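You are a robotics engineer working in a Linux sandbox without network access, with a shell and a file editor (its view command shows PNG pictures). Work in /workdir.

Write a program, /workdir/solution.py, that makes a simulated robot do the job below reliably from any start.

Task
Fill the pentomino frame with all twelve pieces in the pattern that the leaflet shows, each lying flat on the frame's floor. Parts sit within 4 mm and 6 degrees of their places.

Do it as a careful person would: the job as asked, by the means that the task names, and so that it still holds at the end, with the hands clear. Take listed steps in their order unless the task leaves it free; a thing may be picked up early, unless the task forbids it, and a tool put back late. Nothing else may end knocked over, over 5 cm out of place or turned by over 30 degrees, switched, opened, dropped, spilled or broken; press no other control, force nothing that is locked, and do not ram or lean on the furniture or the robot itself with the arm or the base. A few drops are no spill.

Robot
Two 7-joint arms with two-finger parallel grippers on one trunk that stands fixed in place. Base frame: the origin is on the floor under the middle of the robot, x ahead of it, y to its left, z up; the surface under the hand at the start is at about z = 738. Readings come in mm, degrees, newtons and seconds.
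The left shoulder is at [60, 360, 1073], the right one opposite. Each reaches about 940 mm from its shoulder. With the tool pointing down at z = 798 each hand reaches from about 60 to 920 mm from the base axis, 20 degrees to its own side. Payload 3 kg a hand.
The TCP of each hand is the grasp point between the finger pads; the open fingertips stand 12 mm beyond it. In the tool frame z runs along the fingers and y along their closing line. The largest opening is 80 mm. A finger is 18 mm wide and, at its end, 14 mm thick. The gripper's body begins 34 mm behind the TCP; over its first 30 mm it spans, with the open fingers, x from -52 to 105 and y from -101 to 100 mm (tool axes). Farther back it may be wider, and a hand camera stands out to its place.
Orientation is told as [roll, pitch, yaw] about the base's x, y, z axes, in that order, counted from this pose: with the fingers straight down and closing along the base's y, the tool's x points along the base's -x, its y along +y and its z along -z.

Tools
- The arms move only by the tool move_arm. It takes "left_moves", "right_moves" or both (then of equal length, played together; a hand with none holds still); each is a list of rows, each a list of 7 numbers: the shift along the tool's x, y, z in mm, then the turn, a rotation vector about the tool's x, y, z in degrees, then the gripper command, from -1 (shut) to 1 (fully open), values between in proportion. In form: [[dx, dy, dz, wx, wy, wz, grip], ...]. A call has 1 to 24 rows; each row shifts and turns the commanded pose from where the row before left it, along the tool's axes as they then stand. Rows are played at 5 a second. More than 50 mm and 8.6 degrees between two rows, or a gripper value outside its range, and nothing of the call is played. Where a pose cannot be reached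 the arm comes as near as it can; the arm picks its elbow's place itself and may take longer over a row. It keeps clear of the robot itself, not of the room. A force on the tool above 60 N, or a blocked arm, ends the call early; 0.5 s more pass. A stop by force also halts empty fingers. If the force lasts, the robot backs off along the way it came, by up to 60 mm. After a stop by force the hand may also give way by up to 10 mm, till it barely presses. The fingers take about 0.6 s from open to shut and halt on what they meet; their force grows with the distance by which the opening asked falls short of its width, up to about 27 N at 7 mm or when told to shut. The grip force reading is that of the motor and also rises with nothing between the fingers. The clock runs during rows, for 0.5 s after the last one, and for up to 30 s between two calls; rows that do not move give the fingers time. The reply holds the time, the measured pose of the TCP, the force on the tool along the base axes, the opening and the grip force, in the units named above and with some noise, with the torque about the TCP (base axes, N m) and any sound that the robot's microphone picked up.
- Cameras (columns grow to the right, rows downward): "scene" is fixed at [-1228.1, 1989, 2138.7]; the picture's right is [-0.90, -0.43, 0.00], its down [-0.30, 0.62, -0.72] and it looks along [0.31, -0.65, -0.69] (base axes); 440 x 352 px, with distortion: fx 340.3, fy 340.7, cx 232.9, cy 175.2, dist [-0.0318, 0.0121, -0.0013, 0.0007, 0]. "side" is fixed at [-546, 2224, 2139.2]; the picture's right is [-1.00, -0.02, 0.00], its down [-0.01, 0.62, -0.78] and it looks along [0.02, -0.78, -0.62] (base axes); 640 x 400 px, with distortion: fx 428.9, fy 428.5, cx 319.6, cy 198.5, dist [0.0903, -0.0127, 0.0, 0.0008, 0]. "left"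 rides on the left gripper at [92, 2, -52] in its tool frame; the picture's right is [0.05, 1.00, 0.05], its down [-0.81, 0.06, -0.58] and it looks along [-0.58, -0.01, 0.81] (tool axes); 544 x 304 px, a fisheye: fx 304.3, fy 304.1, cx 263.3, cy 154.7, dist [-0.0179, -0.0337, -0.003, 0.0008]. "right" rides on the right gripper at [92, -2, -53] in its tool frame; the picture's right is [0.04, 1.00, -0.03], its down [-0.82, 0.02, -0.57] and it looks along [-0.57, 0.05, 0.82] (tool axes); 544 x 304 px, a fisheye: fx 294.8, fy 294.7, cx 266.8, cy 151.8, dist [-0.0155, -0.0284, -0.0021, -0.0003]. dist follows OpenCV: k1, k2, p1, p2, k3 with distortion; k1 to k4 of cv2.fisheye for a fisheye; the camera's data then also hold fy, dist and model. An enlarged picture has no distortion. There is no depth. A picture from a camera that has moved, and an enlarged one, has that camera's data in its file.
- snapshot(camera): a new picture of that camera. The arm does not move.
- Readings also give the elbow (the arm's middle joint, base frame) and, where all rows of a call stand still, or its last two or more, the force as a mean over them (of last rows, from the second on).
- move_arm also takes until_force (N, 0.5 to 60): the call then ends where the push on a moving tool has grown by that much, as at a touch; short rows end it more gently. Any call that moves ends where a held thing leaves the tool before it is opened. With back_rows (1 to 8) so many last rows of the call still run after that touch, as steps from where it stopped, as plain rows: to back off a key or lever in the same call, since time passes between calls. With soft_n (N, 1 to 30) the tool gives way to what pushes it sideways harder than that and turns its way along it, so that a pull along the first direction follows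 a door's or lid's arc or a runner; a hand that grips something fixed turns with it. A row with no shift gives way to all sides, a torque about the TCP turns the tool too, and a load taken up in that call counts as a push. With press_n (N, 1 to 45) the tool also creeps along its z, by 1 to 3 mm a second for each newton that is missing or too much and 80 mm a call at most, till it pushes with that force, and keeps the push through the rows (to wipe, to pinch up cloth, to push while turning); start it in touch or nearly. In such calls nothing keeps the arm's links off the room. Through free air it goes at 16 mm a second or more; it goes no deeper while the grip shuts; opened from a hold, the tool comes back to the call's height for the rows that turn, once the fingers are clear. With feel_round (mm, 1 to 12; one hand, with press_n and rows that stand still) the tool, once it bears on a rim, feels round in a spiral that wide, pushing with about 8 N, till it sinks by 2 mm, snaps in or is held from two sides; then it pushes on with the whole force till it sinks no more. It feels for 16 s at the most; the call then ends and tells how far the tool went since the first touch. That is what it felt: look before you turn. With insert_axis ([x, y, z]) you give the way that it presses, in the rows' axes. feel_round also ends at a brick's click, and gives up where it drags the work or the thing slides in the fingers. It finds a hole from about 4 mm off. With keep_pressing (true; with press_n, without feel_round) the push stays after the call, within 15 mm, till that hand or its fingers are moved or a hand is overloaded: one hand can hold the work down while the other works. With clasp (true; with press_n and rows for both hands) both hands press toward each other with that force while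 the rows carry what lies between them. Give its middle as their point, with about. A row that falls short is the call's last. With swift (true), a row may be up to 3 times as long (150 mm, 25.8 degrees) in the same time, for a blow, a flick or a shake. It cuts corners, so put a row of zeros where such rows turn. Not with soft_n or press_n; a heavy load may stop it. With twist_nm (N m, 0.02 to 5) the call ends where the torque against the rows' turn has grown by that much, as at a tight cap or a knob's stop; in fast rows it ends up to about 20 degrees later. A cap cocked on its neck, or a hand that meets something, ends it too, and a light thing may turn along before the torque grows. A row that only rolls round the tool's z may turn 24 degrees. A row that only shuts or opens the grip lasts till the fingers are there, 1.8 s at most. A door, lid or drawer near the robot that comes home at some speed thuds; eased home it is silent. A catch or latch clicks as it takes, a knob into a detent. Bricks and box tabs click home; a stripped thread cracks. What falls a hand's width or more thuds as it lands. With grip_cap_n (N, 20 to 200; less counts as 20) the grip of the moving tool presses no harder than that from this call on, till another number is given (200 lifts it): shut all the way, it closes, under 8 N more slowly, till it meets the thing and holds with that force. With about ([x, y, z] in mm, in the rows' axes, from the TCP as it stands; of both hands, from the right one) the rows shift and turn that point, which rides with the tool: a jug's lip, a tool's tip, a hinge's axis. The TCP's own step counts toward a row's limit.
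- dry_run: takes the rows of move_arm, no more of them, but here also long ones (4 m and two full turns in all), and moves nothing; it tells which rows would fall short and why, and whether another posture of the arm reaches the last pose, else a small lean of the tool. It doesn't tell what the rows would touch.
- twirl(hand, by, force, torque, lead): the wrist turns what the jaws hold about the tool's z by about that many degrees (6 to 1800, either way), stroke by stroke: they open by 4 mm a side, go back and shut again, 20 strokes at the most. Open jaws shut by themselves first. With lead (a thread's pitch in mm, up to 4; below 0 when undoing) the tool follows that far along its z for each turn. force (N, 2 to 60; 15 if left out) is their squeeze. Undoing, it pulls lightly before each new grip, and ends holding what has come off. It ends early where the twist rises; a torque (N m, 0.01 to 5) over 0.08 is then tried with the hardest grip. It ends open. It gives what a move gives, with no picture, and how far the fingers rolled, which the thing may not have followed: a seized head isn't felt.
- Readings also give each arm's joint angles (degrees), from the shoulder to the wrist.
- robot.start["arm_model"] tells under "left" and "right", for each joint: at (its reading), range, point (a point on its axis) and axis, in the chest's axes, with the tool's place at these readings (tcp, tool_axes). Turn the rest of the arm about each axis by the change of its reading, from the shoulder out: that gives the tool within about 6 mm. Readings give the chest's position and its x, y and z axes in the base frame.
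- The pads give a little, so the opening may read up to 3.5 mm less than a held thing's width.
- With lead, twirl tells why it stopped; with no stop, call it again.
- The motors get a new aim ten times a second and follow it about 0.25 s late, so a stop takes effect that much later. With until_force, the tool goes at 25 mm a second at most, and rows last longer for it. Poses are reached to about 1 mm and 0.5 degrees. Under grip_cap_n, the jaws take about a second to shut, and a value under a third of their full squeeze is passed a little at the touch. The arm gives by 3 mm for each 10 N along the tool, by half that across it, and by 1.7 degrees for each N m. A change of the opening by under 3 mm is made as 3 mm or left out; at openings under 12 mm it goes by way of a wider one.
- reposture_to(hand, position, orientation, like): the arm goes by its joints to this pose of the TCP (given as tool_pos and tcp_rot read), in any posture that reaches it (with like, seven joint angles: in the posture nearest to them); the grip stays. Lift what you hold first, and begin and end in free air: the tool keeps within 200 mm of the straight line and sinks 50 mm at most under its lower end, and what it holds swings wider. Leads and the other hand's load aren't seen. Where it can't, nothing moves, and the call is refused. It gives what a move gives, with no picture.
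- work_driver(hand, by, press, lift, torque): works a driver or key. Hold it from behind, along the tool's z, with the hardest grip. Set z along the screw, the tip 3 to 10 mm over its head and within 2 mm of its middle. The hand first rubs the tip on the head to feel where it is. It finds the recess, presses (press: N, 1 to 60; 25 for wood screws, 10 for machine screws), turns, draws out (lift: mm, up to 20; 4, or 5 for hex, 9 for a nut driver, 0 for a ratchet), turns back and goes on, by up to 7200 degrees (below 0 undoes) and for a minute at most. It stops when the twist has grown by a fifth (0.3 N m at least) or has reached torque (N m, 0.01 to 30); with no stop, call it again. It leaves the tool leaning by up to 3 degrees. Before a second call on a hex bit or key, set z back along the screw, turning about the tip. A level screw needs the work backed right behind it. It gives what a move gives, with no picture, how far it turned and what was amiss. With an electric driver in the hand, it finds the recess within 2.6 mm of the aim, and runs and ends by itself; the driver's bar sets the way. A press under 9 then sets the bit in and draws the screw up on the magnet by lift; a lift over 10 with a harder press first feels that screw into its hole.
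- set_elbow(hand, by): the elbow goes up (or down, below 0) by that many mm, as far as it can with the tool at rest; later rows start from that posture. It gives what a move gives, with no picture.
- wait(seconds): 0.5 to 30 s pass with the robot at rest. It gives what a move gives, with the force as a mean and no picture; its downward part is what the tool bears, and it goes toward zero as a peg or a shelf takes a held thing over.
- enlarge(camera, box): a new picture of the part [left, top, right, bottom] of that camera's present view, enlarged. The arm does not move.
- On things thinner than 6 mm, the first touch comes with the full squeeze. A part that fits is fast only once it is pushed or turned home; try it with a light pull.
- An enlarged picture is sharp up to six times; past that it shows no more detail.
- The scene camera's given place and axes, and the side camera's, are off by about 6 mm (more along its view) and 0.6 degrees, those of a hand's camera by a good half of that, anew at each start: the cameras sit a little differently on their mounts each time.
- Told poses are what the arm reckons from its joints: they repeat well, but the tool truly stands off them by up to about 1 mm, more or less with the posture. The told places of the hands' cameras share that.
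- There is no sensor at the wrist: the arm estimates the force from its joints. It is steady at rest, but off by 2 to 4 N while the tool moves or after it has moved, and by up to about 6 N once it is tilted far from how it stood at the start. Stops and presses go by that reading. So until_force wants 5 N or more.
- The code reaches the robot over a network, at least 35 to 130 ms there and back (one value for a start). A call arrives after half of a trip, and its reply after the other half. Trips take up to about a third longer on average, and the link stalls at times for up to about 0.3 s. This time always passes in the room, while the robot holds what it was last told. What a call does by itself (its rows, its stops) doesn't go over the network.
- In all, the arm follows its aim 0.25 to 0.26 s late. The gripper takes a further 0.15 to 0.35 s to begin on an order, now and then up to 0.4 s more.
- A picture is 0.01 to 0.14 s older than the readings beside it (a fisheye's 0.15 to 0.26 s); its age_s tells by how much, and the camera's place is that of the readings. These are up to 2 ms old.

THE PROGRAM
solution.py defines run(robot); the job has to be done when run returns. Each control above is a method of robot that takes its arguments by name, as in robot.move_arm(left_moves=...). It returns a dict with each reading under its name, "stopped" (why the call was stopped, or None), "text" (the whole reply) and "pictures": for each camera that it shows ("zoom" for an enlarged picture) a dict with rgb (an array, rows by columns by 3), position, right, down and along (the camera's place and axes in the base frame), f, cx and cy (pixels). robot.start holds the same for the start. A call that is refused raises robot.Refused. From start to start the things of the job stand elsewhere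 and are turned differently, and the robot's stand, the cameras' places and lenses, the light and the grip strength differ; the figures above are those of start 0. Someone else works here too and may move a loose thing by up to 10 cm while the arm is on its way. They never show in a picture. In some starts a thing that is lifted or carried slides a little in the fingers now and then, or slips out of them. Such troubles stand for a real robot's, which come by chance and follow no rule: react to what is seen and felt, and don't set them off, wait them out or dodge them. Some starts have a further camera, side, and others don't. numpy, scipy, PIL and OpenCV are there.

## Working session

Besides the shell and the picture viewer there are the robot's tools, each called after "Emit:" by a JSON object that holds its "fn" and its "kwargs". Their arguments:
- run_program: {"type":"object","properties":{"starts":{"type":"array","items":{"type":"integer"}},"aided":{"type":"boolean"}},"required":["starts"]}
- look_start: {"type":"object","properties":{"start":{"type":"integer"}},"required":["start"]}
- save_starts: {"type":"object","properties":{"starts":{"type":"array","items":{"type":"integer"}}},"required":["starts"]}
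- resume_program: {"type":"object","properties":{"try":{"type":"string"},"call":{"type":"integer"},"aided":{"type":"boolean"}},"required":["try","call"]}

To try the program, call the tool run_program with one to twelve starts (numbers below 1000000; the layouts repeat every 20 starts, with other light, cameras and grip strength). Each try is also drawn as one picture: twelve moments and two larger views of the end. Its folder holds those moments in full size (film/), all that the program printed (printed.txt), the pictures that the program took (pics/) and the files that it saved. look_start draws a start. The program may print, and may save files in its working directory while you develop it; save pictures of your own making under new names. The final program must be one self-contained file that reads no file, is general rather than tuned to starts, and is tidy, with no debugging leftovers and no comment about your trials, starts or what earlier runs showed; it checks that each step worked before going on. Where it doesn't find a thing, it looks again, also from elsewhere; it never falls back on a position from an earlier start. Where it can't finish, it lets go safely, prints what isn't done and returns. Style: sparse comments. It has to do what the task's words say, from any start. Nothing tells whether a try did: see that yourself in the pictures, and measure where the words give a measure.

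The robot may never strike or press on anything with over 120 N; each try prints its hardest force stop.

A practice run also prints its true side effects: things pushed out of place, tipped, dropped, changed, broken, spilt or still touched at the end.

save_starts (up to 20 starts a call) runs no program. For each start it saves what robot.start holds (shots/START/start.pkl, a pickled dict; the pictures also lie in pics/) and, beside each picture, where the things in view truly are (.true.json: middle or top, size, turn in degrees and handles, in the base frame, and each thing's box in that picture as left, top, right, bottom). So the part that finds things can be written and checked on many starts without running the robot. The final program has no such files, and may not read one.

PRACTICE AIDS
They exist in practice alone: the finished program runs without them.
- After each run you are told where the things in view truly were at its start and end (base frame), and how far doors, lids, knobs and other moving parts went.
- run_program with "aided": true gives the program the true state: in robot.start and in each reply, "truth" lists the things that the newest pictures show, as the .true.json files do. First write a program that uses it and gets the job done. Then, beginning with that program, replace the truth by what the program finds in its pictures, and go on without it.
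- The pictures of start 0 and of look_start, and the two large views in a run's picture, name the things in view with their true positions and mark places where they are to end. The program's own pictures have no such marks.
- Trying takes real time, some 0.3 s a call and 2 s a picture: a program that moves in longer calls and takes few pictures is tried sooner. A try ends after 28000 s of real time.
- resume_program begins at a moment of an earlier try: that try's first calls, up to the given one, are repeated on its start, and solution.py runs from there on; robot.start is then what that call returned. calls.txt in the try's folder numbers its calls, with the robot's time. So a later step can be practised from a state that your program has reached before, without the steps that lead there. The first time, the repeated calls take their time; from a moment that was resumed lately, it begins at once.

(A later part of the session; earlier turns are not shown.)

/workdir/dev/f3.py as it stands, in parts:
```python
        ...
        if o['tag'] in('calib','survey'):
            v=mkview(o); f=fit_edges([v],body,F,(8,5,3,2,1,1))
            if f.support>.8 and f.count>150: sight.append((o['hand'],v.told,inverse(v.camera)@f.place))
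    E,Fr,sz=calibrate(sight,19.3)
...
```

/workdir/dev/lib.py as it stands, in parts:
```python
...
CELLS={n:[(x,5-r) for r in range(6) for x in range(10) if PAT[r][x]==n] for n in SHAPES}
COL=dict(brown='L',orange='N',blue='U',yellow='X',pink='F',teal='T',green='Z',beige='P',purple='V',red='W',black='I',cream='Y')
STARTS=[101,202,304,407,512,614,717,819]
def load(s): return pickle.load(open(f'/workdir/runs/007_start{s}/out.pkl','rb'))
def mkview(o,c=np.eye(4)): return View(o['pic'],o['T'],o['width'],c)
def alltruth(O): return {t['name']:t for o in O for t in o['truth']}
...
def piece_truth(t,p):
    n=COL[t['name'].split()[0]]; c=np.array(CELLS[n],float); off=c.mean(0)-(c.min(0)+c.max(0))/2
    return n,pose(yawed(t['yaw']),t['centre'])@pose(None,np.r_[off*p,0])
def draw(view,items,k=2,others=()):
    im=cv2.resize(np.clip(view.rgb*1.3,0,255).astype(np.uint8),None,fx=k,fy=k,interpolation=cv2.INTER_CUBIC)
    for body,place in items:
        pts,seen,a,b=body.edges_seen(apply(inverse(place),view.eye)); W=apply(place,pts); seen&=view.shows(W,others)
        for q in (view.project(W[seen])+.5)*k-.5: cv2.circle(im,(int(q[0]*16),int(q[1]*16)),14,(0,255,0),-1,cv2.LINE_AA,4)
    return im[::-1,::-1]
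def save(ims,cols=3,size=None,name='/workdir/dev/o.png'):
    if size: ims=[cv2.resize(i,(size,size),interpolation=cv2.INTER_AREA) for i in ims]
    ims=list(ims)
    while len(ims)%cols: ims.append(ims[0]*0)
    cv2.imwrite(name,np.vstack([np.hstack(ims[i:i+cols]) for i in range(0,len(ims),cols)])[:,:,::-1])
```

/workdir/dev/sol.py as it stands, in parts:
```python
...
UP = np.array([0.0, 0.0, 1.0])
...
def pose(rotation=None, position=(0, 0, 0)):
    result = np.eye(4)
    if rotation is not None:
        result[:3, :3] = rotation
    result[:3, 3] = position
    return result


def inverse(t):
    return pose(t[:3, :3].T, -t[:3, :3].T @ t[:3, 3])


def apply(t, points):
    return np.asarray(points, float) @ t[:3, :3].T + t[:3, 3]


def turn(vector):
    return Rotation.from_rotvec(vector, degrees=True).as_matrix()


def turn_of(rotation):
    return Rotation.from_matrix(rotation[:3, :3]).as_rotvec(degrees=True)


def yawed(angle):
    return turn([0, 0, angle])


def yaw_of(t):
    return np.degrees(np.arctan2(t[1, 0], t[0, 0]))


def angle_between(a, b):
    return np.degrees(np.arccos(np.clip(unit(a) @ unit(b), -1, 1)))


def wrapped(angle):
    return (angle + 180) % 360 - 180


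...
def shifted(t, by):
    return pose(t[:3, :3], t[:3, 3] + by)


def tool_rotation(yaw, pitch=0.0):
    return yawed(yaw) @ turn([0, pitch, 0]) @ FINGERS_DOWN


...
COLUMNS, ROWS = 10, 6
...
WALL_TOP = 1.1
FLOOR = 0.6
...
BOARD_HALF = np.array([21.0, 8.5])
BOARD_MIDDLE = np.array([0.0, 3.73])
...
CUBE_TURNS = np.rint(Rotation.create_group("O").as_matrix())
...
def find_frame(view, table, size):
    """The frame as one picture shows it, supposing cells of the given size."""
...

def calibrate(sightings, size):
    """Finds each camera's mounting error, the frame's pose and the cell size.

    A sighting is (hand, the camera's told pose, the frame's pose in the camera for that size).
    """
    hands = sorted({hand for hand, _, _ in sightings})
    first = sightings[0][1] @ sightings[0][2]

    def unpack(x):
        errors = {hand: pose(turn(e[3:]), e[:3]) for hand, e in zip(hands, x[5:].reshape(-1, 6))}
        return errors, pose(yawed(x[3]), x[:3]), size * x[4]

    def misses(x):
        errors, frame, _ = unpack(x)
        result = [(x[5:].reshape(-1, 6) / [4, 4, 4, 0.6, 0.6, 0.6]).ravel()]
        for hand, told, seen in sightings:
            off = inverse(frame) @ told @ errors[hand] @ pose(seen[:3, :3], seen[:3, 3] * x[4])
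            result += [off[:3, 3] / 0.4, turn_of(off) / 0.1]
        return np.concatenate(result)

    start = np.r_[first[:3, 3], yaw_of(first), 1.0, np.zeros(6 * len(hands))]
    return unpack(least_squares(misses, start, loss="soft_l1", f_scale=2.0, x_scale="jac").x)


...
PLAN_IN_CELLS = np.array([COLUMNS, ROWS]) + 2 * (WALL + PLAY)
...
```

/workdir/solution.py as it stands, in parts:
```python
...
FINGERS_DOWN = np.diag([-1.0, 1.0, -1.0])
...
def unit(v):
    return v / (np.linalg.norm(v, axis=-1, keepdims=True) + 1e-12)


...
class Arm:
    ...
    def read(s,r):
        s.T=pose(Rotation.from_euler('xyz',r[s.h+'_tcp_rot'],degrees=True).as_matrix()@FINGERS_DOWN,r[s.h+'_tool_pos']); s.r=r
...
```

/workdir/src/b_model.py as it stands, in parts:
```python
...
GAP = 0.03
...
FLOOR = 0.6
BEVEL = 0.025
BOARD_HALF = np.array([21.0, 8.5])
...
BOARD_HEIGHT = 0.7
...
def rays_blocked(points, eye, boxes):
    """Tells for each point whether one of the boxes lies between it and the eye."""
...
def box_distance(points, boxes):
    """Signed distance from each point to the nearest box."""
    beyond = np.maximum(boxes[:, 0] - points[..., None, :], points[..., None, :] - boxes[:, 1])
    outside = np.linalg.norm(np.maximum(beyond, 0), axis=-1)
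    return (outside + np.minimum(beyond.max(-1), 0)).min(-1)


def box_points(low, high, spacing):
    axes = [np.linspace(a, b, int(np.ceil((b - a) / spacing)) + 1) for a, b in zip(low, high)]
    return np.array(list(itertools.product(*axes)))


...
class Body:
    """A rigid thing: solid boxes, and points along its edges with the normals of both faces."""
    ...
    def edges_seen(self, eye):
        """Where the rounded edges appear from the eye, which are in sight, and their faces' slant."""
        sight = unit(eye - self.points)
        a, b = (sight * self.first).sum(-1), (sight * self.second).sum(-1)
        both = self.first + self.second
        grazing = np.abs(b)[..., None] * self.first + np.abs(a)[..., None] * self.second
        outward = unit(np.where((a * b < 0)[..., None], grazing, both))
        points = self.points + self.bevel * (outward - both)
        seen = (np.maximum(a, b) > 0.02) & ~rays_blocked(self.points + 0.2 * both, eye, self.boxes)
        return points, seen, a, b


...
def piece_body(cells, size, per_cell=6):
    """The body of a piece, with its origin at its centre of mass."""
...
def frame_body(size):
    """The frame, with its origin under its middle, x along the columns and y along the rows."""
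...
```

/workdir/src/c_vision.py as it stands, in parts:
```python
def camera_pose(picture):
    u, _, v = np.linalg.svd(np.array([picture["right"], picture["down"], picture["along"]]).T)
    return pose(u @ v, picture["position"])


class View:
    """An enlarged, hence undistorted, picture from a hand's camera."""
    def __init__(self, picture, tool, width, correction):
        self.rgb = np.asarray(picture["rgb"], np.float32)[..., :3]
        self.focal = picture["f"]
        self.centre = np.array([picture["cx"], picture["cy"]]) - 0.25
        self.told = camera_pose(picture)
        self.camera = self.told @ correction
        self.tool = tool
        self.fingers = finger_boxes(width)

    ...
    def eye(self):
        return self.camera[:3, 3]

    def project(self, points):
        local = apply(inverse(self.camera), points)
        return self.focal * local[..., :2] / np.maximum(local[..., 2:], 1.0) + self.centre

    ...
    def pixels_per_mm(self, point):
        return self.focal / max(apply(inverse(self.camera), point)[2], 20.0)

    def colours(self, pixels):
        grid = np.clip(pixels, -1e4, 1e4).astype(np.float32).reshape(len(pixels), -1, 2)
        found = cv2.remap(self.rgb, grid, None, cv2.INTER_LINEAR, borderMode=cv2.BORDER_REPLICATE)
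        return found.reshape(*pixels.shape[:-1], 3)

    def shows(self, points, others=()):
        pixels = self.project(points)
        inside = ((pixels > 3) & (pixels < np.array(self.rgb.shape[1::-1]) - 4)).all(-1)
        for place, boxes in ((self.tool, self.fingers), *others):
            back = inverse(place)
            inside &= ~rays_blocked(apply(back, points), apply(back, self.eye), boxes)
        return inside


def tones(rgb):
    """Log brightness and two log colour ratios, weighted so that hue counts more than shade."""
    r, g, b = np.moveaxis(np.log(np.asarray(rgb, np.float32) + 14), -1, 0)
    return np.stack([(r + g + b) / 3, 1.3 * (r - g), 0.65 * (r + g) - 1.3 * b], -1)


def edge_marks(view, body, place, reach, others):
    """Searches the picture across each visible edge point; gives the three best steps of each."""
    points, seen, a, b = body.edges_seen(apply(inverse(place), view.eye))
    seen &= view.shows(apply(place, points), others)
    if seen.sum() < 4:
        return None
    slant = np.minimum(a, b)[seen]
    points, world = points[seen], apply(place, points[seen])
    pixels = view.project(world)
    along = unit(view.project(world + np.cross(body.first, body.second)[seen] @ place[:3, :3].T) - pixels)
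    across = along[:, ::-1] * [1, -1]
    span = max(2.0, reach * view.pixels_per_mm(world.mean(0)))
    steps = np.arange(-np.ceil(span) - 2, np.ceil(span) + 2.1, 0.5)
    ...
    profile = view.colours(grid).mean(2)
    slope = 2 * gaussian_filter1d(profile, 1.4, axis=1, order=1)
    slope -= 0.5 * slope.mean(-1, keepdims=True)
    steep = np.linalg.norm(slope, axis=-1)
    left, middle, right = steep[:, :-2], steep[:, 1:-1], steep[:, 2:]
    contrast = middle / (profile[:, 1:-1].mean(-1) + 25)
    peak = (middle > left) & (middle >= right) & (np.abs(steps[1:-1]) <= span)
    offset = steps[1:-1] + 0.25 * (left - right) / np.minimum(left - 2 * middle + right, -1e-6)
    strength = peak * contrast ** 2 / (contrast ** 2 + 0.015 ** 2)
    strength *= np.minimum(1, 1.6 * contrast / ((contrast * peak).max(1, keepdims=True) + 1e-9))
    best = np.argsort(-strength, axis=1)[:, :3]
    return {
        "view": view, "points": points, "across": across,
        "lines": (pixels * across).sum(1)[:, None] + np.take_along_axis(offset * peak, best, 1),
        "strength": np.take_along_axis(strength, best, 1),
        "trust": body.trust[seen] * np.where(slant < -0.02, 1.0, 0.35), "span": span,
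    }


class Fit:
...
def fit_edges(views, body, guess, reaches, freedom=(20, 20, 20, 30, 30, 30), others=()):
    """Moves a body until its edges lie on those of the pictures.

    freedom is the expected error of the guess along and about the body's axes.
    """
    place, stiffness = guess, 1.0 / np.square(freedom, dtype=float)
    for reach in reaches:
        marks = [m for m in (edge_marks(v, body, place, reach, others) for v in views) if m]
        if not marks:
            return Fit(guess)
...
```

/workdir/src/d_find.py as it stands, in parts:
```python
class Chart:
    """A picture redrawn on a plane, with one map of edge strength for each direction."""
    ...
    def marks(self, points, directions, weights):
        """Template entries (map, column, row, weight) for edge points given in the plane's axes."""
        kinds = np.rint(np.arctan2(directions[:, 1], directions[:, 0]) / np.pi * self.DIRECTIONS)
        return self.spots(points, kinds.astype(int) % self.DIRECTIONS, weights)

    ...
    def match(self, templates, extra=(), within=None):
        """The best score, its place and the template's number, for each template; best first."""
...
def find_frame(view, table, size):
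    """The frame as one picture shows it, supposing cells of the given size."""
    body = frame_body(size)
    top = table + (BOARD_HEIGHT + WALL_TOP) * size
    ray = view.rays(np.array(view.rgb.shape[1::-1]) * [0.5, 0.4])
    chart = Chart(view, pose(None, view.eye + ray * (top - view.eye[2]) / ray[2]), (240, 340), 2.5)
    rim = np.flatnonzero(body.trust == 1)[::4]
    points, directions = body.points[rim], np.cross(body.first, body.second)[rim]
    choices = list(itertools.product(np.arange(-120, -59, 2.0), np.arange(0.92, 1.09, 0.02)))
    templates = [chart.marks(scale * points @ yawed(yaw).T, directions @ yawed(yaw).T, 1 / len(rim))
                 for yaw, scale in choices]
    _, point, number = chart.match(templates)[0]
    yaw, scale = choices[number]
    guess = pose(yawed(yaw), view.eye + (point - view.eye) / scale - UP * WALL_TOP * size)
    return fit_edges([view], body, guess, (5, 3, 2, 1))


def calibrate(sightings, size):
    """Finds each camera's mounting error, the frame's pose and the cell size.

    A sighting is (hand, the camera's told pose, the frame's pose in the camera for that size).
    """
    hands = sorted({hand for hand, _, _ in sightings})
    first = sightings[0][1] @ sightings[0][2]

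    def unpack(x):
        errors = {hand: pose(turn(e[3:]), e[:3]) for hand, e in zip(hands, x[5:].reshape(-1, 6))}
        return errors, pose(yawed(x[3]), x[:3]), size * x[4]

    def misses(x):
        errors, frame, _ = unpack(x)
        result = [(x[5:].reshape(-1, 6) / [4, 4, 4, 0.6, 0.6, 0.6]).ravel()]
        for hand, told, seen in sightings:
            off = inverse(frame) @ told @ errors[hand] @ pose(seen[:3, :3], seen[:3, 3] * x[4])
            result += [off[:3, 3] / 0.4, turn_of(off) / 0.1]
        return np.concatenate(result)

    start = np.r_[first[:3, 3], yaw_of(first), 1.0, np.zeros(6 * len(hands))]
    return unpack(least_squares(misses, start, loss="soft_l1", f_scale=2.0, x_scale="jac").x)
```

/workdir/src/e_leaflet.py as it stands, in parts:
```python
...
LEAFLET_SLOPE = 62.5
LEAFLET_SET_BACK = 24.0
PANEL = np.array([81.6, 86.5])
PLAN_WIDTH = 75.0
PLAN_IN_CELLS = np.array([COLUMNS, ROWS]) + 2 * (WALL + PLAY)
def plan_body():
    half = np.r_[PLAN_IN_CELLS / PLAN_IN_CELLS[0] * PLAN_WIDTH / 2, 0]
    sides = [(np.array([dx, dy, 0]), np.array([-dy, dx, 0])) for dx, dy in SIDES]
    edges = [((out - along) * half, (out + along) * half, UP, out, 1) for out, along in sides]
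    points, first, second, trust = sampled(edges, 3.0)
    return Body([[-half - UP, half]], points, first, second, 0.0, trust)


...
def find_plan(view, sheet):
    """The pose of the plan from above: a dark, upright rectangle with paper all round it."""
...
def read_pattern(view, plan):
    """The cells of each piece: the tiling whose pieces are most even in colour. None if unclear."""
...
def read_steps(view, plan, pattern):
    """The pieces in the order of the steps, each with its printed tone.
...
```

```bash
cd /workdir; python3 - <<'E'
s=open('src/d_find.py').read()
old=s[s.index("    _, point, number = chart.match(templates)[0]\n    yaw, scale"):s.index("def calibrate")]
new='''    _, point, number = chart.match(templates)[0]
    yaw, scale = choices[number]
    guess = pose(yawed(yaw), view.eye + (point - view.eye) / scale - UP * WALL_TOP * size)
    return fit_frame(view, body, guess)


def fit_frame(view, body, guess):
    """Fits from several starts, since a wall's outer edge can be mistaken for its inner one."""
    best = Fit(guess)
    for nudge in 7 * np.vstack([np.zeros(3), np.eye(3), -np.eye(3)]):
        fit = fit_edges([view], body, shifted(guess, nudge), (8, 5, 3, 2, 1), (20, 20, 20, 0.2, 0.2, 5))
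        best = max(best, fit, key=lambda f: f.support)
        if best.support > 0.94:
            break
    return fit_edges([view], body, best.place, (1.5, 1, 1))


'''
s=s.replace(old,new)
s=s.replace("view.eye + ray * (top - view.eye[2]) / ray[2]), (240, 340), 2.5)","view.eye + ray * (top - view.eye[2]) / ray[2]), (220, 320), 3.0)")
open('src/d_find.py','w').write(s)
E
cat > src/f_pieces.py <<'E'

# A piece's tone against the grey board is about its printed tone less this.
PRINT_TO_BOARD = np.array([4.5, 0.08, 0.12])
SURE, LIKELY = 0.8, 0.62


class Piece:
    def __init__(self, name, cells, printed, size):
        self.name, self.cells, self.size = name, cells, size
        self.tone = printed - PRINT_TO_BOARD
        self.body = piece_body(cells, size)
        self.sketch = piece_body(cells, size, 3)
        middle = np.mean(cells, axis=0)
        self.centres = np.c_[(cells - middle) * size, np.zeros(len(cells))]
        self.home = pose(None, np.r_[middle - [(COLUMNS - 1) / 2, (ROWS - 1) / 2], FLOOR + 0.5] * size)
        self.symmetries = [pose(r) for r in CUBE_TURNS
                           if (box_distance(self.centres @ r.T, self.body.boxes) < -0.45 * size).all()]
        self.place = None
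        self.seat = None

    def faces(self):
        """One rotation for each distinct side that can be up, the proper side first."""
        found = []
        for vector in ([0, 0, 0], [180, 0, 0], [90, 0, 0], [-90, 0, 0], [0, 90, 0], [0, -90, 0]):
            up = turn(vector)[2]
            if not any(np.allclose(r[2] @ s[:3, :3], up) for r in found for s in self.symmetries):
                found.append(turn(vector))
        return found

    def nearest_twin(self, place, rotation):
        """Of the poses that look the same as place, the one turned most like rotation."""
        return max((place @ s for s in self.symmetries), key=lambda t: np.trace(rotation.T @ t[:3, :3]))

    def top_spots(self, rotation):
        """Points on the cube faces that look upward."""
        axis = np.abs(rotation[2]).argmax()
        spread = np.roll(box_points([0.51, -0.28, -0.28], [0.51, 0.28, 0.28], 1), axis, axis=1)
        spots = self.centres[:, None] + spread * np.sign(rotation[2, axis]) * self.size
        return spots.reshape(-1, 3)

    def likeness(self, shades, board):
        off = (shades - board - self.tone) / np.array([0.45, 0.3, 0.36]) / (0.75 + 0.4 * np.linalg.norm(self.tone[1:]))
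        return np.exp(-0.5 * (off ** 2).sum(-1)).astype(np.float32)

    def template(self, chart, rotation, eye):
        """How the piece looks on a level chart through its top; eye is relative to the piece."""
        def charted(points):
            points = points @ rotation.T
            return eye + (points - eye) * (self.size / 2 - eye[2]) / (points[:, 2:] - eye[2])

        body, own_eye = self.sketch, rotation.T @ eye
        points, seen, a, b = body.edges_seen(own_eye)
        weights = np.where(a * b < 0, 1.0, 0.4)[seen]
        flat = charted(points[seen])
        along = charted((points + np.cross(body.first, body.second))[seen]) - flat
        inside, outside = self.top_spots(rotation), (points + 4 * (body.first + body.second))[seen][::2]
        inside, outside = (p[~rays_blocked(own_eye + (p - own_eye) * depth, own_eye, body.boxes)]
                           for p, depth in ((inside, 1), (outside, 2)))
        return (chart.marks(flat, along, weights / weights.sum())
                + chart.spots(charted(inside), Chart.DIRECTIONS, 0.6 / max(len(inside), 1))
                + chart.spots(charted(outside), Chart.DIRECTIONS, -0.35 / max(len(outside), 1)))


def fit_piece(views, piece, guess, reaches, freedom=(20, 20, 20, 30, 30, 30), others=()):
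    """Fits a piece's edges, and marks the fit down unless its top is of the piece's one colour."""
    fit = fit_edges(views, piece.body, guess, reaches, freedom, others)
    spots = apply(fit.place, piece.top_spots(fit.place[:3, :3]))
    shown = views[0].shows(spots, [(fit.place, piece.body.boxes), *others])
    if shown.sum() < 3 or fit.count < 15:
        return Fit(fit.place)
    pixels = views[0].project(spots[shown, None] + box_points([-1.5, -1.5, 0], [1.5, 1.5, 0], 1))
    shades = tones(views[0].colours(pixels).mean(1))
    usual = np.median(shades, axis=0)
    strays = np.linalg.norm((shades - usual) * [0.7, 1, 1], axis=1) > 0.2 + 0.12 * np.linalg.norm(usual[1:])
    fit.support *= (1 - strays.mean()) * min(1.0, 0.4 + 4 * piece.likeness(usual, views[0].board))
    return fit


def distinct(found, apart, limit):
    kept = []
    for item in found:
        if all(np.linalg.norm(item[1] - other[1]) > apart for other in kept):
            kept.append(item)
    return kept[:limit]


def spot_piece(chart, piece, faces):
    """Likely places on a chart, as (score, point, pose), from the piece's outline seen from above."""
    rotations = [yawed(yaw) @ face for face in faces for yaw in np.arange(0, 360, 7.5)]
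    templates = [piece.template(chart, r, 1e4 * UP) for r in rotations]
    colour = np.where(chart.valid, piece.likeness(chart.tones, chart.view.board), np.float32(0.15))
    return [(score, point, pose(rotations[number], point - UP * piece.size / 2))
            for score, point, number in distinct(chart.match(templates, [colour]), 40, 2)]


def pose_near(view, piece, point, faces, others=()):
    """The best fit of a piece that lies near a point, level or leaning."""
    chart = Chart(view, pose(None, point), (80, 80), 2.0, others)
    middle = point - UP * piece.size / 2
    leans = [np.eye(3)] + [turn(yawed(way) @ [lean, 0, 0]) for lean, step in ((17, 60), (33, 40))
                           for way in range(0, 360, step)]
    colour = np.where(chart.valid, piece.likeness(chart.tones, view.board), np.float32(0.15))

    def ranked(rotations):
        found = chart.match([piece.template(chart, r, view.eye - middle) for r in rotations], [colour], 28)
        return [pose(rotations[number], spot - UP * piece.size / 2) for _, spot, number in found]

    level = ranked([yawed(yaw) @ face for face in faces for yaw in range(0, 360, 8)])
    guesses = ranked([lean @ guess[:3, :3] for guess in level[:10 + 4 * len(faces)] for lean in leans])
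    fits = [fit_piece([view], piece, guess, (4, 3, 2, 1.2, 0.8), others=others) for guess in guesses[:6]]
    return max(fits, key=lambda fit: fit.support)


def find_piece(charts, piece, any_side=False, others=()):
    """The best fit of a piece anywhere on the charts."""
    faces = piece.faces() if any_side else piece.faces()[:1]
    spots = [(*spot, chart.view) for chart in charts for spot in spot_piece(chart, piece, faces)]
    spots.sort(key=lambda spot: -spot[0])
    best = Fit(None)
    for _, point, guess, view in spots[:3]:
        fit = fit_piece([view], piece, guess, (4, 3, 2, 1.2, 0.8), others=others)
        if fit.support < SURE + 0.05:
            fit = max(fit, pose_near(view, piece, point, faces, others), key=lambda f: f.support)
        best = max(best, fit, key=lambda f: f.support)
        if best.support > SURE:
            break
    return best


def board_tone(view, frame, size):
    """The tone of the grey board in a picture, which tells the light and the camera's cast."""
    points = box_points(np.r_[BOARD_MIDDLE - BOARD_HALF + 1, 0], np.r_[BOARD_MIDDLE + BOARD_HALF - 1, 0], 0.7)
    points = apply(frame, size * points[(np.abs(points[:, :2]) > PLAN_IN_CELLS / 2 + 1).any(1)])
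    points = points[view.shows(points)]
    if len(points) < 25:
        return None
    return np.median(tones(view.colours(view.project(points))), axis=0)

E
sed -i 's/        self.fingers = finger_boxes(width)/        self.fingers = finger_boxes(width)\n        self.board = None/' src/c_vision.py
cd dev; sed -i 's/f=fit_edges(\[v\],body,F,(8,5,3,2,1,1))/f=fit_frame(v,body,F)/; s/f.support>.8 and/f.support>.85 and/' f3.py; python3 f3.py | head -16 | grep '|'
cat > f4.py <<'E'
from lib import *
R=pickle.load(open('cal.pkl','rb')); ims=[]
def err(pc,X,t):
    c=np.array(pc.cells,float); off=np.r_[(c.min(0)+c.max(0))/2-c.mean(0),0]*pc.size
    X=pc.nearest_twin(X,yawed(t['yaw']))
    return apply(X,off)-t['centre'],wrapped(yaw_of(X)-t['yaw']),angle_between(X[:3,2],UP)-t['tilt']
if __name__=='__main__':
  for s in STARTS:
    O=load(s);T=alltruth(O);E,Fr,sz,st=R[s]
    TT={COL[n.split()[0]]:t for n,t in T.items() if n.endswith(' pentomino')}
    P={n:Piece(n,CELLS[n],st[n],sz) for n in st}
    t0=time.time(); ch=[];bt={}
    for o in O[:4]:
        v=mkview(o,E[o['hand']]); bt[o['hand']]=v.board=board_tone(v,Fr,sz)
        ch.append(Chart(v,Fr@pose(None,[apply(inverse(Fr),v.eye)[0],20,sz]),(300,260),2.5))
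    out=[]
    for n,pc in P.items():
        f=find_piece(ch,pc); d,a,ti=err(pc,f.place,TT[n]); pc.place=f.place
        bad=np.linalg.norm(d[:2])>7 or abs(a)>5 or abs(ti)>6 or abs(d[2])>12
        out.append('%s%s %.2f'%(n,'/' if TT[n]['tilt'] else '',f.support)+(' BAD%s %d %d'%(d.round(),a,ti) if bad else ''))
    print(s,round(time.time()-t0,1),*out)
    out=[]
    for o in O:
        if o['tag'].startswith('close'):
            n=COL[o['tag'].split()[1]];pc=P[n]; v=mkview(o,E[o['hand']]); v.board=board_tone(v,Fr,sz)
            if v.board is None: v.board=bt[o['hand']]
            f=fit_piece([v],pc,pc.place,(6,4,3,2,1.2,.8,.6)); d,a,ti=err(pc,f.place,TT[n])
            out.append('%s %.2f %s %.1f %.1f;'%(n,f.support,d.round(1),a,ti))
    print('     ',*out)
E
python3 f4.py
```

```text
101 [0.87 0.98 0.55 0.93] [  9.   5. 513.   3.] 1.6 | p 19.14 19.19 [0.39 0.56 0.02] 11 [0.2  0.28 0.31 0.06 0.05 0.02]
202 [0.93 0.98 0.66 0.92] [ 10.   6. 559.   5.] 1.4 | p 19.07 19.08 [-0.08 -0.28 -0.75] 11 [0.57 0.32 0.27 0.08 0.07 0.04]
304 [0.96 0.95 0.61 0.89] [ 11.  10. 520.  10.] 1.4 | p 18.88 18.93 [ 0.19  0.   -0.32] 11 [0.21 0.35 0.19 0.11 0.04 0.03]
407 [0.69 0.96 0.95 0.99] [523.   8.  18.   3.] 1.2 | p 19.57 19.58 [0.43 0.7  0.18] 11 [0.25 0.25 0.19 0.07 0.09 0.05]
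512 [0.89 0.81 0.66 0.96] [ 19.  52. 522.   8.] 1.4 | p 19.71 19.74 [-0.51 -0.21 -0.51] 10 [0.2  0.17 0.15 0.06 0.04 0.03]
614 [0.85 0.93 0.66 0.93] [ 24.  14. 563.  14.] 1.6 | p 19.81 19.84 [0.13 0.   0.17] 11 [0.19 0.21 0.28 0.08 0.13 0.06]
717 [0.96 0.74 0.73 0.93] [ 12.  28. 568.  12.] 1.2 | p 18.83 18.88 [-0.03 -0.19 -1.08] 12 [2.86 0.24 0.25 0.09 0.05 0.05]
819 [0.51 0.91 0.76 0.97] [195.  16.  37.  12.] 1.4 | p 18.74 18.74 [-0.5   0.31 -1.65] 11 [0.42 0.35 0.45 0.12 0.11 0.14]
101 5.5 L 0.91 BAD[ -2. -13. -11.] -1 12 N/ 0.96 U 0.90 BAD[  8.   3. -14.] 3 14 X 1.00 BAD[ 2.  1. -4.] 0 7 F 0.93 T 0.88 Z 0.99 BAD[ 4.  6. -7.] 0 2 P 1.00 V 0.99 W 0.99 I 0.98 Y 0.97 BAD[ 4. -3. -9.] 0 13
      N 0.98 [ 0.4 -0.4 -0.1] 0.4 0.2; P 0.99 [ 0.5  0.  -1. ] -0.4 1.2;
202 5.9 L 0.96 N 0.94 BAD[ 6. -0. -7.] 3 6 U 0.83 X 0.80 BAD[ 10.   5. -17.] 1 7 F/ 0.94 T 0.93 Z 0.96 P 0.83 V 0.91 W 0.96 I 0.86 BAD[ 5.  1. -7.] 0 6 Y 1.00 BAD[ 1.  2. -3.] 0 16
      W 0.95 [ 0.4  0.9 -1.5] 0.3 0.8; I 0.97 [ 2.1  0.7 -2. ] 0.9 1.4; F 0.92 [ 0.8 -0.2 -1.4] 0.0 -0.1; L 0.92 [ 0.9 -1.3 -2. ] 0.1 1.6; P 0.95 [ 1.  -0.8 -1.1] 0.1 0.6;
304 5.3 L/ 0.82 N 0.99 U/ 0.90 BAD[ -2.  -7. -17.] -3 4 X 0.87 BAD[ 3.  0. -4.] 0 8 F 0.83 BAD[ 6.  0. -8.] 2 10 T 0.93 Z 0.86 P 0.94 BAD[ 5.  1. -6.] -4 7 V 0.86 W 0.99 I 0.99 BAD[  7.   8. -13.] -5 8 Y/ 0.93
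      Y 0.97 [ 1.2  0.2 -0.7] -0.2 -0.3; I 0.97 [ 2.9  1.  -2.8] -1.4 1.6; P 0.92 [ 3.1  0.5 -2. ] -0.9 1.4; U 0.47 [-4.3 -2.5 -7.7] -0.3 6.6; L 0.84 [ 1.8  0.3 -1.6] 0.1 -0.1;
407 5.5 L/ 0.92 N 0.89 BAD[ 3.  1. -5.] 1 6 U 0.91 BAD[-0. -8. -8.] -1 35 X 1.00 BAD[ 2. -0. -5.] 0 6 F 0.99 T 0.87 BAD[ 3. -6.  1.] 9 43 Z 0.93 P 0.91 V 0.89 W/ 0.98 I 0.95 Y/ 0.87
      W 0.67 [ 1.6 -0.2 -0.7] 0.4 0.1; Y 0.99 [ 1.8 -0.6 -0.3] -0.3 0.6; P 0.96 [ 1.5  0.5 -2. ] 0.0 1.1; I 0.95 [ 1.4 -0.3 -0.3] 0.3 0.8; L 0.86 [0.4 0.  0.8] 0.1 -1.3;
512 5.7 L 0.96 N 1.00 U/ 0.97 X 0.93 F 0.94 BAD[ 6. -2. -8.] 1 21 T 0.97 Z 0.94 P 0.96 V 0.97 W 0.92 I 1.00 Y/ 0.92
      Y 0.98 [0.3 0.5 0.1] -0.3 -1.3; I 1.00 [ 1.9 -0.8 -2. ] 1.4 1.9; P 0.94 [ 0.6 -0.2 -0.9] 0.5 1.2; U 0.63 [ 0.4 -0.2 -0.6] 0.6 0.4; L 0.98 [ 1.  -0.3 -1.3] -0.6 1.1;
614 5.5 L 0.96 N 1.00 BAD[-0. -1. -1.] 0 9 U/ 0.87 BAD[ 0.  1. -2.] 3 -11 X 0.98 BAD[ 3.  4. -8.] 0 14 F 0.81 BAD[ 7. -3. -8.] -1 28 T 0.96 Z 0.95 P 0.93 BAD[  7.  -8. -10.] 0 1 V 0.97 W 0.97 BAD[-5.  3. -4.] 0 20 I 0.96 Y 0.87
      W 0.41 [-1.5  3.2 -5.5] 0.3 20.2; I 0.40 [-2.3 -5.4  3.5] 6.6 4.4; P 0.30 [ 4.  -8.8 -9.5] -0.3 1.8; U 0.77 [ 0.8  0.3 -1. ] 0.1 0.7;
717 5.5 L 0.98 N 0.99 U/ 0.88 BAD[ -3.  -6. -14.] 0 -10 X 0.98 BAD[  6.   6. -16.] 1 19 F/ 0.92 T 0.93 Z 0.99 P 0.96 V 0.91 W 0.96 I 1.00 Y/ 0.99
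      Y 0.94 [ 0.6  0.6 -1. ] 0.3 0.4; I 0.99 [ 1.6  0.6 -3. ] 0.8 2.0; F 0.99 [ 0.5 -0.2 -1. ] -0.5 -1.0; P 0.97 [ 1.2  0.7 -2. ] -0.0 0.7; U 0.57 [  0.8  -4.8 -10. ] 2.1 0.2;
819 5.4 L/ 0.93 N 0.95 U/ 0.96 X 0.88 F 0.98 T 0.94 Z 0.97 P 0.90 V 0.99 W 0.96 I 0.98 Y 0.89
      U 0.97 [ 1.1  0.1 -2.1] 0.0 0.9; I 0.97 [ 3.2 -0.1 -3.8] -1.1 1.6; L 0.50 [ 0.7 -0.1 -2.3] -0.3 2.0; P 0.93 [ 1.6 -0.2 -2. ] 0.4 1.0;
```

```bash
cd /workdir; ls src dev; cd dev; cat > f5.py <<'E'
from lib import *
R=pickle.load(open('cal.pkl','rb')); ims=[]
def resid(v,body,place,others=()):
    pts,seen,a,b=body.edges_seen(apply(inverse(place),v.eye)); seen&=v.shows(apply(place,pts),others)
    m=edge_marks(v,body,place,1.2,others)
    W=apply(place,m['points']); px=v.project(W); miss=m['lines'][:,0]-(px*m['across']).sum(1)
    n1,n2=body.first[seen],body.second[seen]; sil=(a*b<0)[seen]
    d=np.where(sil[:,None],n1+n2,n2-n1)
    sg=np.sign(((v.project(apply(place,m['points']+d))-px)*m['across']).sum(1))
    e=miss*sg/np.array([v.pixels_per_mm(w) for w in W])
    ok=(m['strength'][:,0]>.7)&(np.minimum(abs(a),abs(b))[seen]>.15)
    return [np.median(e[k&ok]) if (k&ok).sum()>2 else np.nan for k in ((n1[:,2]>.5)&sil,(n1[:,2]>.5)&~sil,(n1[:,2]==0)&sil,(n1[:,2]<-.5))]
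if __name__=='__main__':
  A={}
  for s in STARTS:
    O=load(s);T=alltruth(O);E,Fr,sz,st=R[s]
    for o in O:
        if o['tag'].startswith('close') and not T[o['tag'][6:]]['tilt']:
            n,X=piece_truth(T[o['tag'][6:]],sz); b=piece_body(CELLS[n],sz); v=mkview(o,E[o['hand']])
            X[2,3]=Fr[2,3]+sz/2-(0 if X[2,3]>Fr[2,3] else .7*sz)
            f=fit_edges([v],b,X,(3,2,1.2,.8),(9,9,.01,.01,.01,9))
            A.setdefault(n,[]).append(resid(v,b,f.place))
            if s in(304,717) and n in 'PI':
                c=(543-v.project(f.place[:3,3]))*3; im=draw(v,[(b,f.place)],3); ims.append(cv2.getRectSubPix(im.copy(),(450,450),tuple(c)))
  for n in A: print(n,'topsil topcrease vertsil bottom',np.nanmean(A[n],0),np.nanstd(A[n],0))
  o=pickle.load(open('/workdir/runs/005_start0/out.pkl','rb'))[10]
  Tl=pose(tool_rotation(-2.8),[675.4,220.8,809.8]); v=View(o['pictures']['zoom'],Tl,17.5,np.eye(4))
  n,X=piece_truth([t for t in o['truth'] if 'teal' in t['name']][0],19.12); b=piece_body(CELLS[n],19.12)
  f=fit_edges([v],b,X,(6,4,3,2,1.2,.8,.5)); print(f.support,f.place[:3,3]-X[:3,3],turn_of(inverse(X)@f.place),np.array(resid(v,b,f.place)))
  im=draw(v,[(b,f.place)],3); ims+=[im[300:750,380:830],im[350:800,950:1400]]
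  save(ims,3)
E
python3 f5.py 2>&1 | grep -v -i warn
```

```text
dev:
cal.pkl
f1.py
f2.py
f3.py
f4.py
lib.py
m.py
o.png
sol.py
t2.py
t3.py
truth.py

src:
a_geom.py
b_model.py
c_vision.py
d_find.py
e_leaflet.py
f_pieces.py
P topsil topcrease vertsil bottom [-0.25  0.31 -0.16 -0.2 ] [0.17 0.21 0.06 0.2 ]
W topsil topcrease vertsil bottom [-0.16  0.11 -0.23 -0.22] [0.02 0.03 0.09 0.02]
I topsil topcrease vertsil bottom [-0.31  0.03 -0.09 -0.19] [0.1  0.19 0.16 0.08]
L topsil topcrease vertsil bottom [-0.22 -0.01 -0.07 -0.24] [0.   0.02 0.08 0.07]
0.9266980012683821 [-1.93  2.05  4.03] [-0.42  0.4   0.45] [-0.08  0.47  0.04 -0.07]
```

View /workdir/dev/o.png

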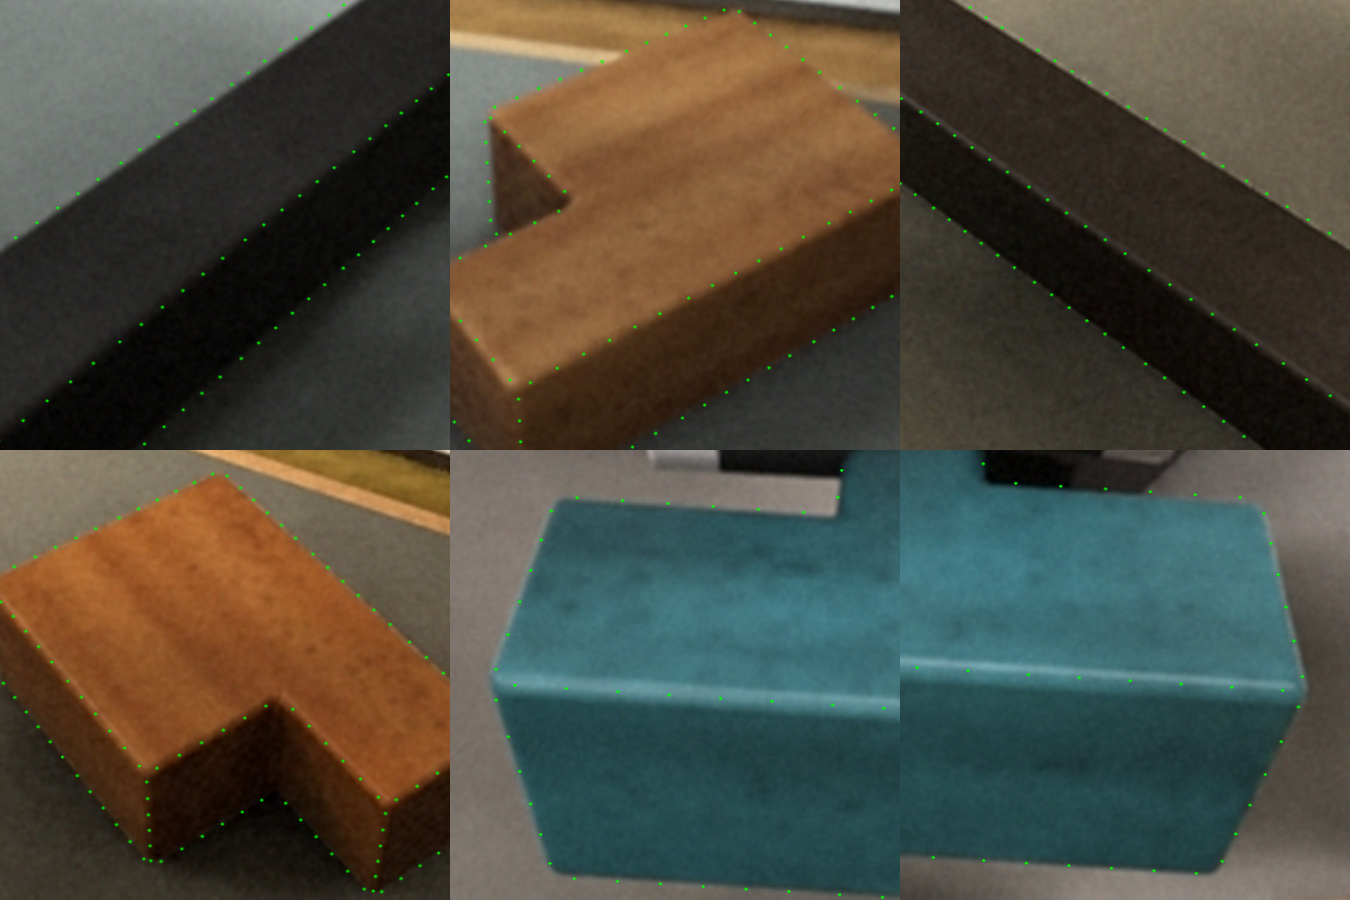

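```bash
cd /workdir; python3 - <<'E'
import re
def sub(f,a,b):
    s=open(f).read(); assert a in s,(f,a); open(f,'w').write(s.replace(a,b))
sub('src/b_model.py','BEVEL = 0.025','BEVEL = 0.048')
sub('src/b_model.py','grazing, both))','grazing, both + self.second))')
sub('src/c_vision.py','''    seen &= view.shows(apply(place, points), others)
''','''    below = body.points + 0.1 * body.second - 2.5 * body.first * (a * b > 0)[:, None]
    seen &= view.shows(apply(place, points), others) & view.shows(apply(place, below), others)
''')
sub('src/c_vision.py','1.0, 0.35)','1.0, 0.25)')
sub('src/e_leaflet.py','LEAFLET_SET_BACK = 24.0','LEAFLET_SET_BACK = 22.0')
sub('src/e_leaflet.py','PLAN_WIDTH = 75.0','PLAN_WIDTH = 72.5')
sub('src/e_leaflet.py','np.array([81.6, 86.5])','np.array([80.0, 85.0])')
E
cat > dev/ed.py <<'E'
def sub(f,a,b):
    import glob
    f=glob.glob('/workdir/src/'+f+'*')[0]
    s=open(f).read(); assert s.count(a)==1,(f,s.count(a),a); open(f,'w').write(s.replace(a,b))
def between(f,a,b,new):
    import glob
    f=glob.glob('/workdir/src/'+f+'*')[0]
    s=open(f).read(); i=s.index(a); j=s.index(b,i+1) if b else len(s); open(f,'w').write(s[:i]+new+s[j:])
E
cat > src/g_arm.py <<'E'

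FINGERTIP = 12.0
FULL_OPENING = 80.0


class Setback(Exception):
    """A step did not work; the piece is looked for and tried again."""


def finger_points(width):
    half = width / 2
    one = np.vstack([box_points([-9, half, -4], [9, half + 14, FINGERTIP], 8),
                     box_points([-10, half + 4, -20], [10, half + 28, -20], 12),
                     box_points([-12, half + 14, -32], [12, half + 44, -32], 15)])
    return np.vstack([one, one * [1, -1, 1]])


# The gripper's body, its camera and the wrist, in tool axes.
HAND_POINTS = np.vstack([box_points([-45, -101, -34], [45, 101, -34], 19),
                         box_points([-52, -103, -95], [52, 103, -55], 55),
                         box_points([66, -24, -34], [106, 24, -34], 16),
                         box_points([120, -24, -90], [120, 24, -55], 18),
                         box_points([-55, -55, -270], [55, 55, -130], 70)])


def hand_points(width):
    return np.vstack([finger_points(width), HAND_POINTS])


def lean_and_yaw(tool):
    """Splits the tool's rotation into a lean off the vertical and a yaw."""
    back = -tool[:3, 2]
    lean = unit(np.cross(UP, back)) * angle_between(UP, back)
    return lean, yaw_of(turn(-lean) @ tool[:3, :3] @ FINGERS_DOWN)


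def lean_of(tool):
    return angle_between(UP, -tool[:3, 2])


class Arm:
    def __init__(self, robot, hand):
        self.robot, self.hand = robot, hand
        self.side = 1 if hand == "left" else -1
        self.read(robot.start)
        self.aim = self.tool
        self.opening = FULL_OPENING
        self.lens = robot.start["pictures"][hand]
        self.mount = inverse(self.tool) @ camera_pose(self.lens)
        self.correction = np.eye(4)
        self.board = None
        model = robot.start["arm_model"][hand]
        joints = np.array(model["point"])
        self.shoulder = joints[0] + robot.start["chest position"]
        self.stretch = np.linalg.norm(joints[3] - joints[0]) + np.linalg.norm(joints[5] - joints[3])
        wrist = np.array(model["tool_axes"]) @ (joints[5] - model["tcp"])
        self.wrist_back, self.wrist_aside = abs(wrist[2]), np.hypot(wrist[0], wrist[1])
        self.roll_middle = self.side * np.mean(model["range"][6])
        self.roll_half = np.ptp(model["range"][6]) / 2

    def read(self, reply):
        rotation = Rotation.from_euler("xyz", reply[self.hand + "_tcp_rot"], degrees=True).as_matrix()
        self.tool = pose(rotation @ FINGERS_DOWN, reply[self.hand + "_tool_pos"])
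        self.width = reply[self.hand + "_width"]

    def easy_yaw(self, position):
        """The yaw at which the last joint stands in the middle of its range."""
        way = position - self.shoulder
        return np.degrees(np.arctan2(way[1], way[0])) + self.roll_middle

    def spare(self, tool):
        """How much stretch (mm) and roll (degrees) the arm has left at a pose."""
        way = tool[:3, 3] - self.wrist_back * tool[:3, 2] - self.shoulder
        along = way @ tool[:3, 2]
        distance = np.hypot(along, np.sqrt(max(way @ way - along ** 2, 0)) - self.wrist_aside)
        roll = wrapped(lean_and_yaw(tool)[1] - self.easy_yaw(tool[:3, 3]))
        return self.stretch - distance, self.roll_half - abs(roll)

    def reaches(self, tool, margin=8):
        stretch, roll = self.spare(tool)
        return stretch > margin and roll > 14

    def way(self, start, goal, step):
        """Poses from start to goal that roll the wrist the way its range allows."""
        ends = []
        for tool in (start, goal):
            (lean, yaw), easy = lean_and_yaw(tool), self.easy_yaw(tool[:3, 3])
            ends.append(np.r_[tool[:3, 3], lean, easy + wrapped(yaw - easy)])
        change = ends[1] - ends[0]
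        if abs(change[6]) > 340:
            change[6] = wrapped(change[6])
        count = int(max(np.linalg.norm(change[:3]) / step, np.linalg.norm(change[3:]) / 7.5)) + 1
        while True:
            states = ends[0] + np.linspace(0, 1, count + 1)[:, None] * change
            poses = [pose(turn(s[3:6]) @ tool_rotation(s[6]), s[:3]) for s in states]
            if all(np.linalg.norm(turn_of(inverse(a) @ b)) < 8.4 for a, b in zip(poses, poses[1:])):
                return poses[1:]
            count += 1

    def move(self, *goals, step=45.0, rest=0, **options):
        """Goes through the goals and then rests some rows. Returns why it stopped early, if so."""
        poses = [self.aim]
        for goal in goals:
            poses += self.way(poses[-1], goal, step)
        poses += [poses[-1]] * rest
        grip = 2 * self.opening / FULL_OPENING - 1
        changes = [inverse(a) @ b for a, b in zip(poses, poses[1:])]
        rows = [np.round([*c[:3, 3], *turn_of(c), grip], 4).tolist() for c in changes]
        for first in range(0, len(rows), 24):
            reply = self.robot.move_arm(**{self.hand + "_moves": rows[first:first + 24]}, **options)
            self.read(reply)
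            if reply["stopped"]:
                self.aim = self.tool
                return reply["stopped"]
        off = inverse(poses[-1]) @ self.tool
        if np.linalg.norm(off[:3, 3]) > 3 or np.linalg.norm(turn_of(off)) > 2:
            self.aim = self.tool
            return "the arm fell short of its pose"
        # The commanded pose is not reported, so the estimate of it follows the readings slowly.
        self.aim = poses[-1] @ pose(turn(0.15 * turn_of(off)), 0.15 * off[:3, 3])
        return None

    def go(self, *goals, **options):
        stopped = self.move(*goals, **options)
        if stopped:
            raise Setback(stopped)

    def set_fingers(self, opening):
        opening = float(np.clip(opening, 0, FULL_OPENING))
        self.opening = opening
        for _ in range(3):
            before = self.width
            self.move(rest=1)
            if abs(self.width - opening) < 1.5 or abs(self.width - before) < 0.3:
                break

    def facing(self, point, distance, yaw, pitch, above_middle):
        """The tool's pose at which its camera sees a point so many degrees above the picture's middle."""
        rotation = tool_rotation(yaw, pitch)
        seen = apply(self.mount, turn([above_middle, 0, 0]) @ UP * distance)
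        return pose(rotation, point - rotation @ seen)

    def view(self, points=None):
        """An enlarged picture of the given points, or of the middle of the camera's field."""
        lens = self.lens
        height, width = np.shape(lens["rgb"])[:2]
        low, high = np.array([0.13 * width, 0]), np.array([0.87 * width, height])
        if points is not None:
            local = apply(inverse(self.tool @ self.mount @ self.correction), points)
            local[:, 2] = np.maximum(local[:, 2], 1.0)
            matrix = np.array([[lens["f"], 0, lens["cx"]], [0, lens["f"], lens["cy"]], [0, 0, 1.0]])
            pixels = cv2.fisheye.distortPoints((local[:, :2] / local[:, 2:])[None], matrix,
                                               np.array(lens["dist"], float))[0]
            first = np.clip(pixels.min(0) - 8, low, high - 70)
            low, high = first, np.clip(pixels.max(0) + 8, first + 70, high)
        reply = self.robot.enlarge(camera=self.hand, box=[int(v) for v in (*low, *high)])
        picture = reply["pictures"]["zoom"]
        return View(picture, camera_pose(picture) @ inverse(self.mount), self.width, self.correction)

E
cat > src/h_grasp.py <<'E'

# Only the top of a piece is pinched, so that the fingers stay above its neighbours in the frame.
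PINCH_DEPTH = 6.0
FIRM_DEPTH = 11.0


class Grasp:
    def __init__(self, on_piece, width, off_centre):
        self.on_piece, self.width, self.off_centre = on_piece, width, off_centre


def grasps_of(piece, place, depth, swings=(0,)):
    """Tool poses, in the piece's axes, at which both pads bear on opposite faces of its top layer."""
    size = piece.size
    found = []
    for axes in CUBE_TURNS:
        if (place[:3, :3] @ axes)[2, 2] > -0.6:
            continue
        cells = piece.centres @ axes
        top = cells[cells[:, 2] < cells[:, 2].min() + 1]
        lanes = np.unique(np.round(top[:, 0], 3))
        for x in (lanes[:, None] + [-2.5, 0, 2.5, size / 2]).ravel():
            near = top[np.abs(top[:, 0] - x) < size / 2 + 11]
            ends = near[:, 1].min(), near[:, 1].max()
            covered = np.clip(size / 2 + 9 - np.abs(near[:, 0] - x), 0, 18)
            bearing = min(covered[np.abs(near[:, 1] - end) < 1].sum() for end in ends)
            width = ends[1] - ends[0] + size * (1 - GAP)
            if bearing < 15 or width > FULL_OPENING - 12:
                continue
            pivot = pose(axes) @ pose(None, [x, np.mean(ends), top[0, 2] - size / 2 + depth - 6])
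            for swing in swings:
                tool = pivot @ pose(turn([0, swing, 0])) @ pose(None, [0, 0, 6 - FINGERTIP])
                fingers = apply(tool, np.vstack([finger_points(width + 4), hand_points(width + 16)]))
                if box_distance(fingers, piece.body.boxes).min() > 1.2:
                    found.append(Grasp(tool, width, np.hypot(x, np.mean(ends))))
    return found


def clearance(points, solids, enough=12.0):
    """The least distance from the points to any of the solids, given as (pose, boxes)."""
    least = enough
    for place, boxes in solids:
        local = apply(inverse(place), points)
        near = ((local > boxes[:, 0].min(0) - enough) & (local < boxes[:, 1].max(0) + enough)).all(1)
        if near.any():
            least = min(least, box_distance(local[near], boxes).min())
    return least


def side_gaps(piece, seat, solids):
    """The gaps round a piece that lies at seat, at half the height of the frame's wall."""
    rim = piece.body.points[piece.body.first[:, 2] > 0.5].reshape(-1, 6, 3)
    rim = np.vstack([1.07 * rim[:, 0] - 0.07 * rim[:, -1], 1.07 * rim[:, -1] - 0.07 * rim[:, 0]])
    points = apply(seat, rim * [1, 1, -0.5])
    return np.min([box_distance(apply(inverse(place), points), boxes) for place, boxes in solids], axis=0)


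def roomiest(piece, solids, pull):
    """The pose near the piece's home that keeps farthest from the solids; pull draws it home."""
    def seat(x):
        return piece.home @ pose(yawed(x[2]), [x[0], x[1], 0])

    def crowding(x):
        return np.r_[np.exp(-np.maximum(side_gaps(piece, seat(x), solids), -3) / 0.4), pull * x * [1, 1, 3]]

    return seat(least_squares(crowding, np.full(3, 0.01), diff_step=1e-3).x)


def levelled(place, height):
    return pose(yawed(yaw_of(place)), [place[0, 3], place[1, 3], height])

E
cat > src/i_scene.py <<'E'

TABLE_HEIGHT = 738.0
ROUGH_CELL = 19.3
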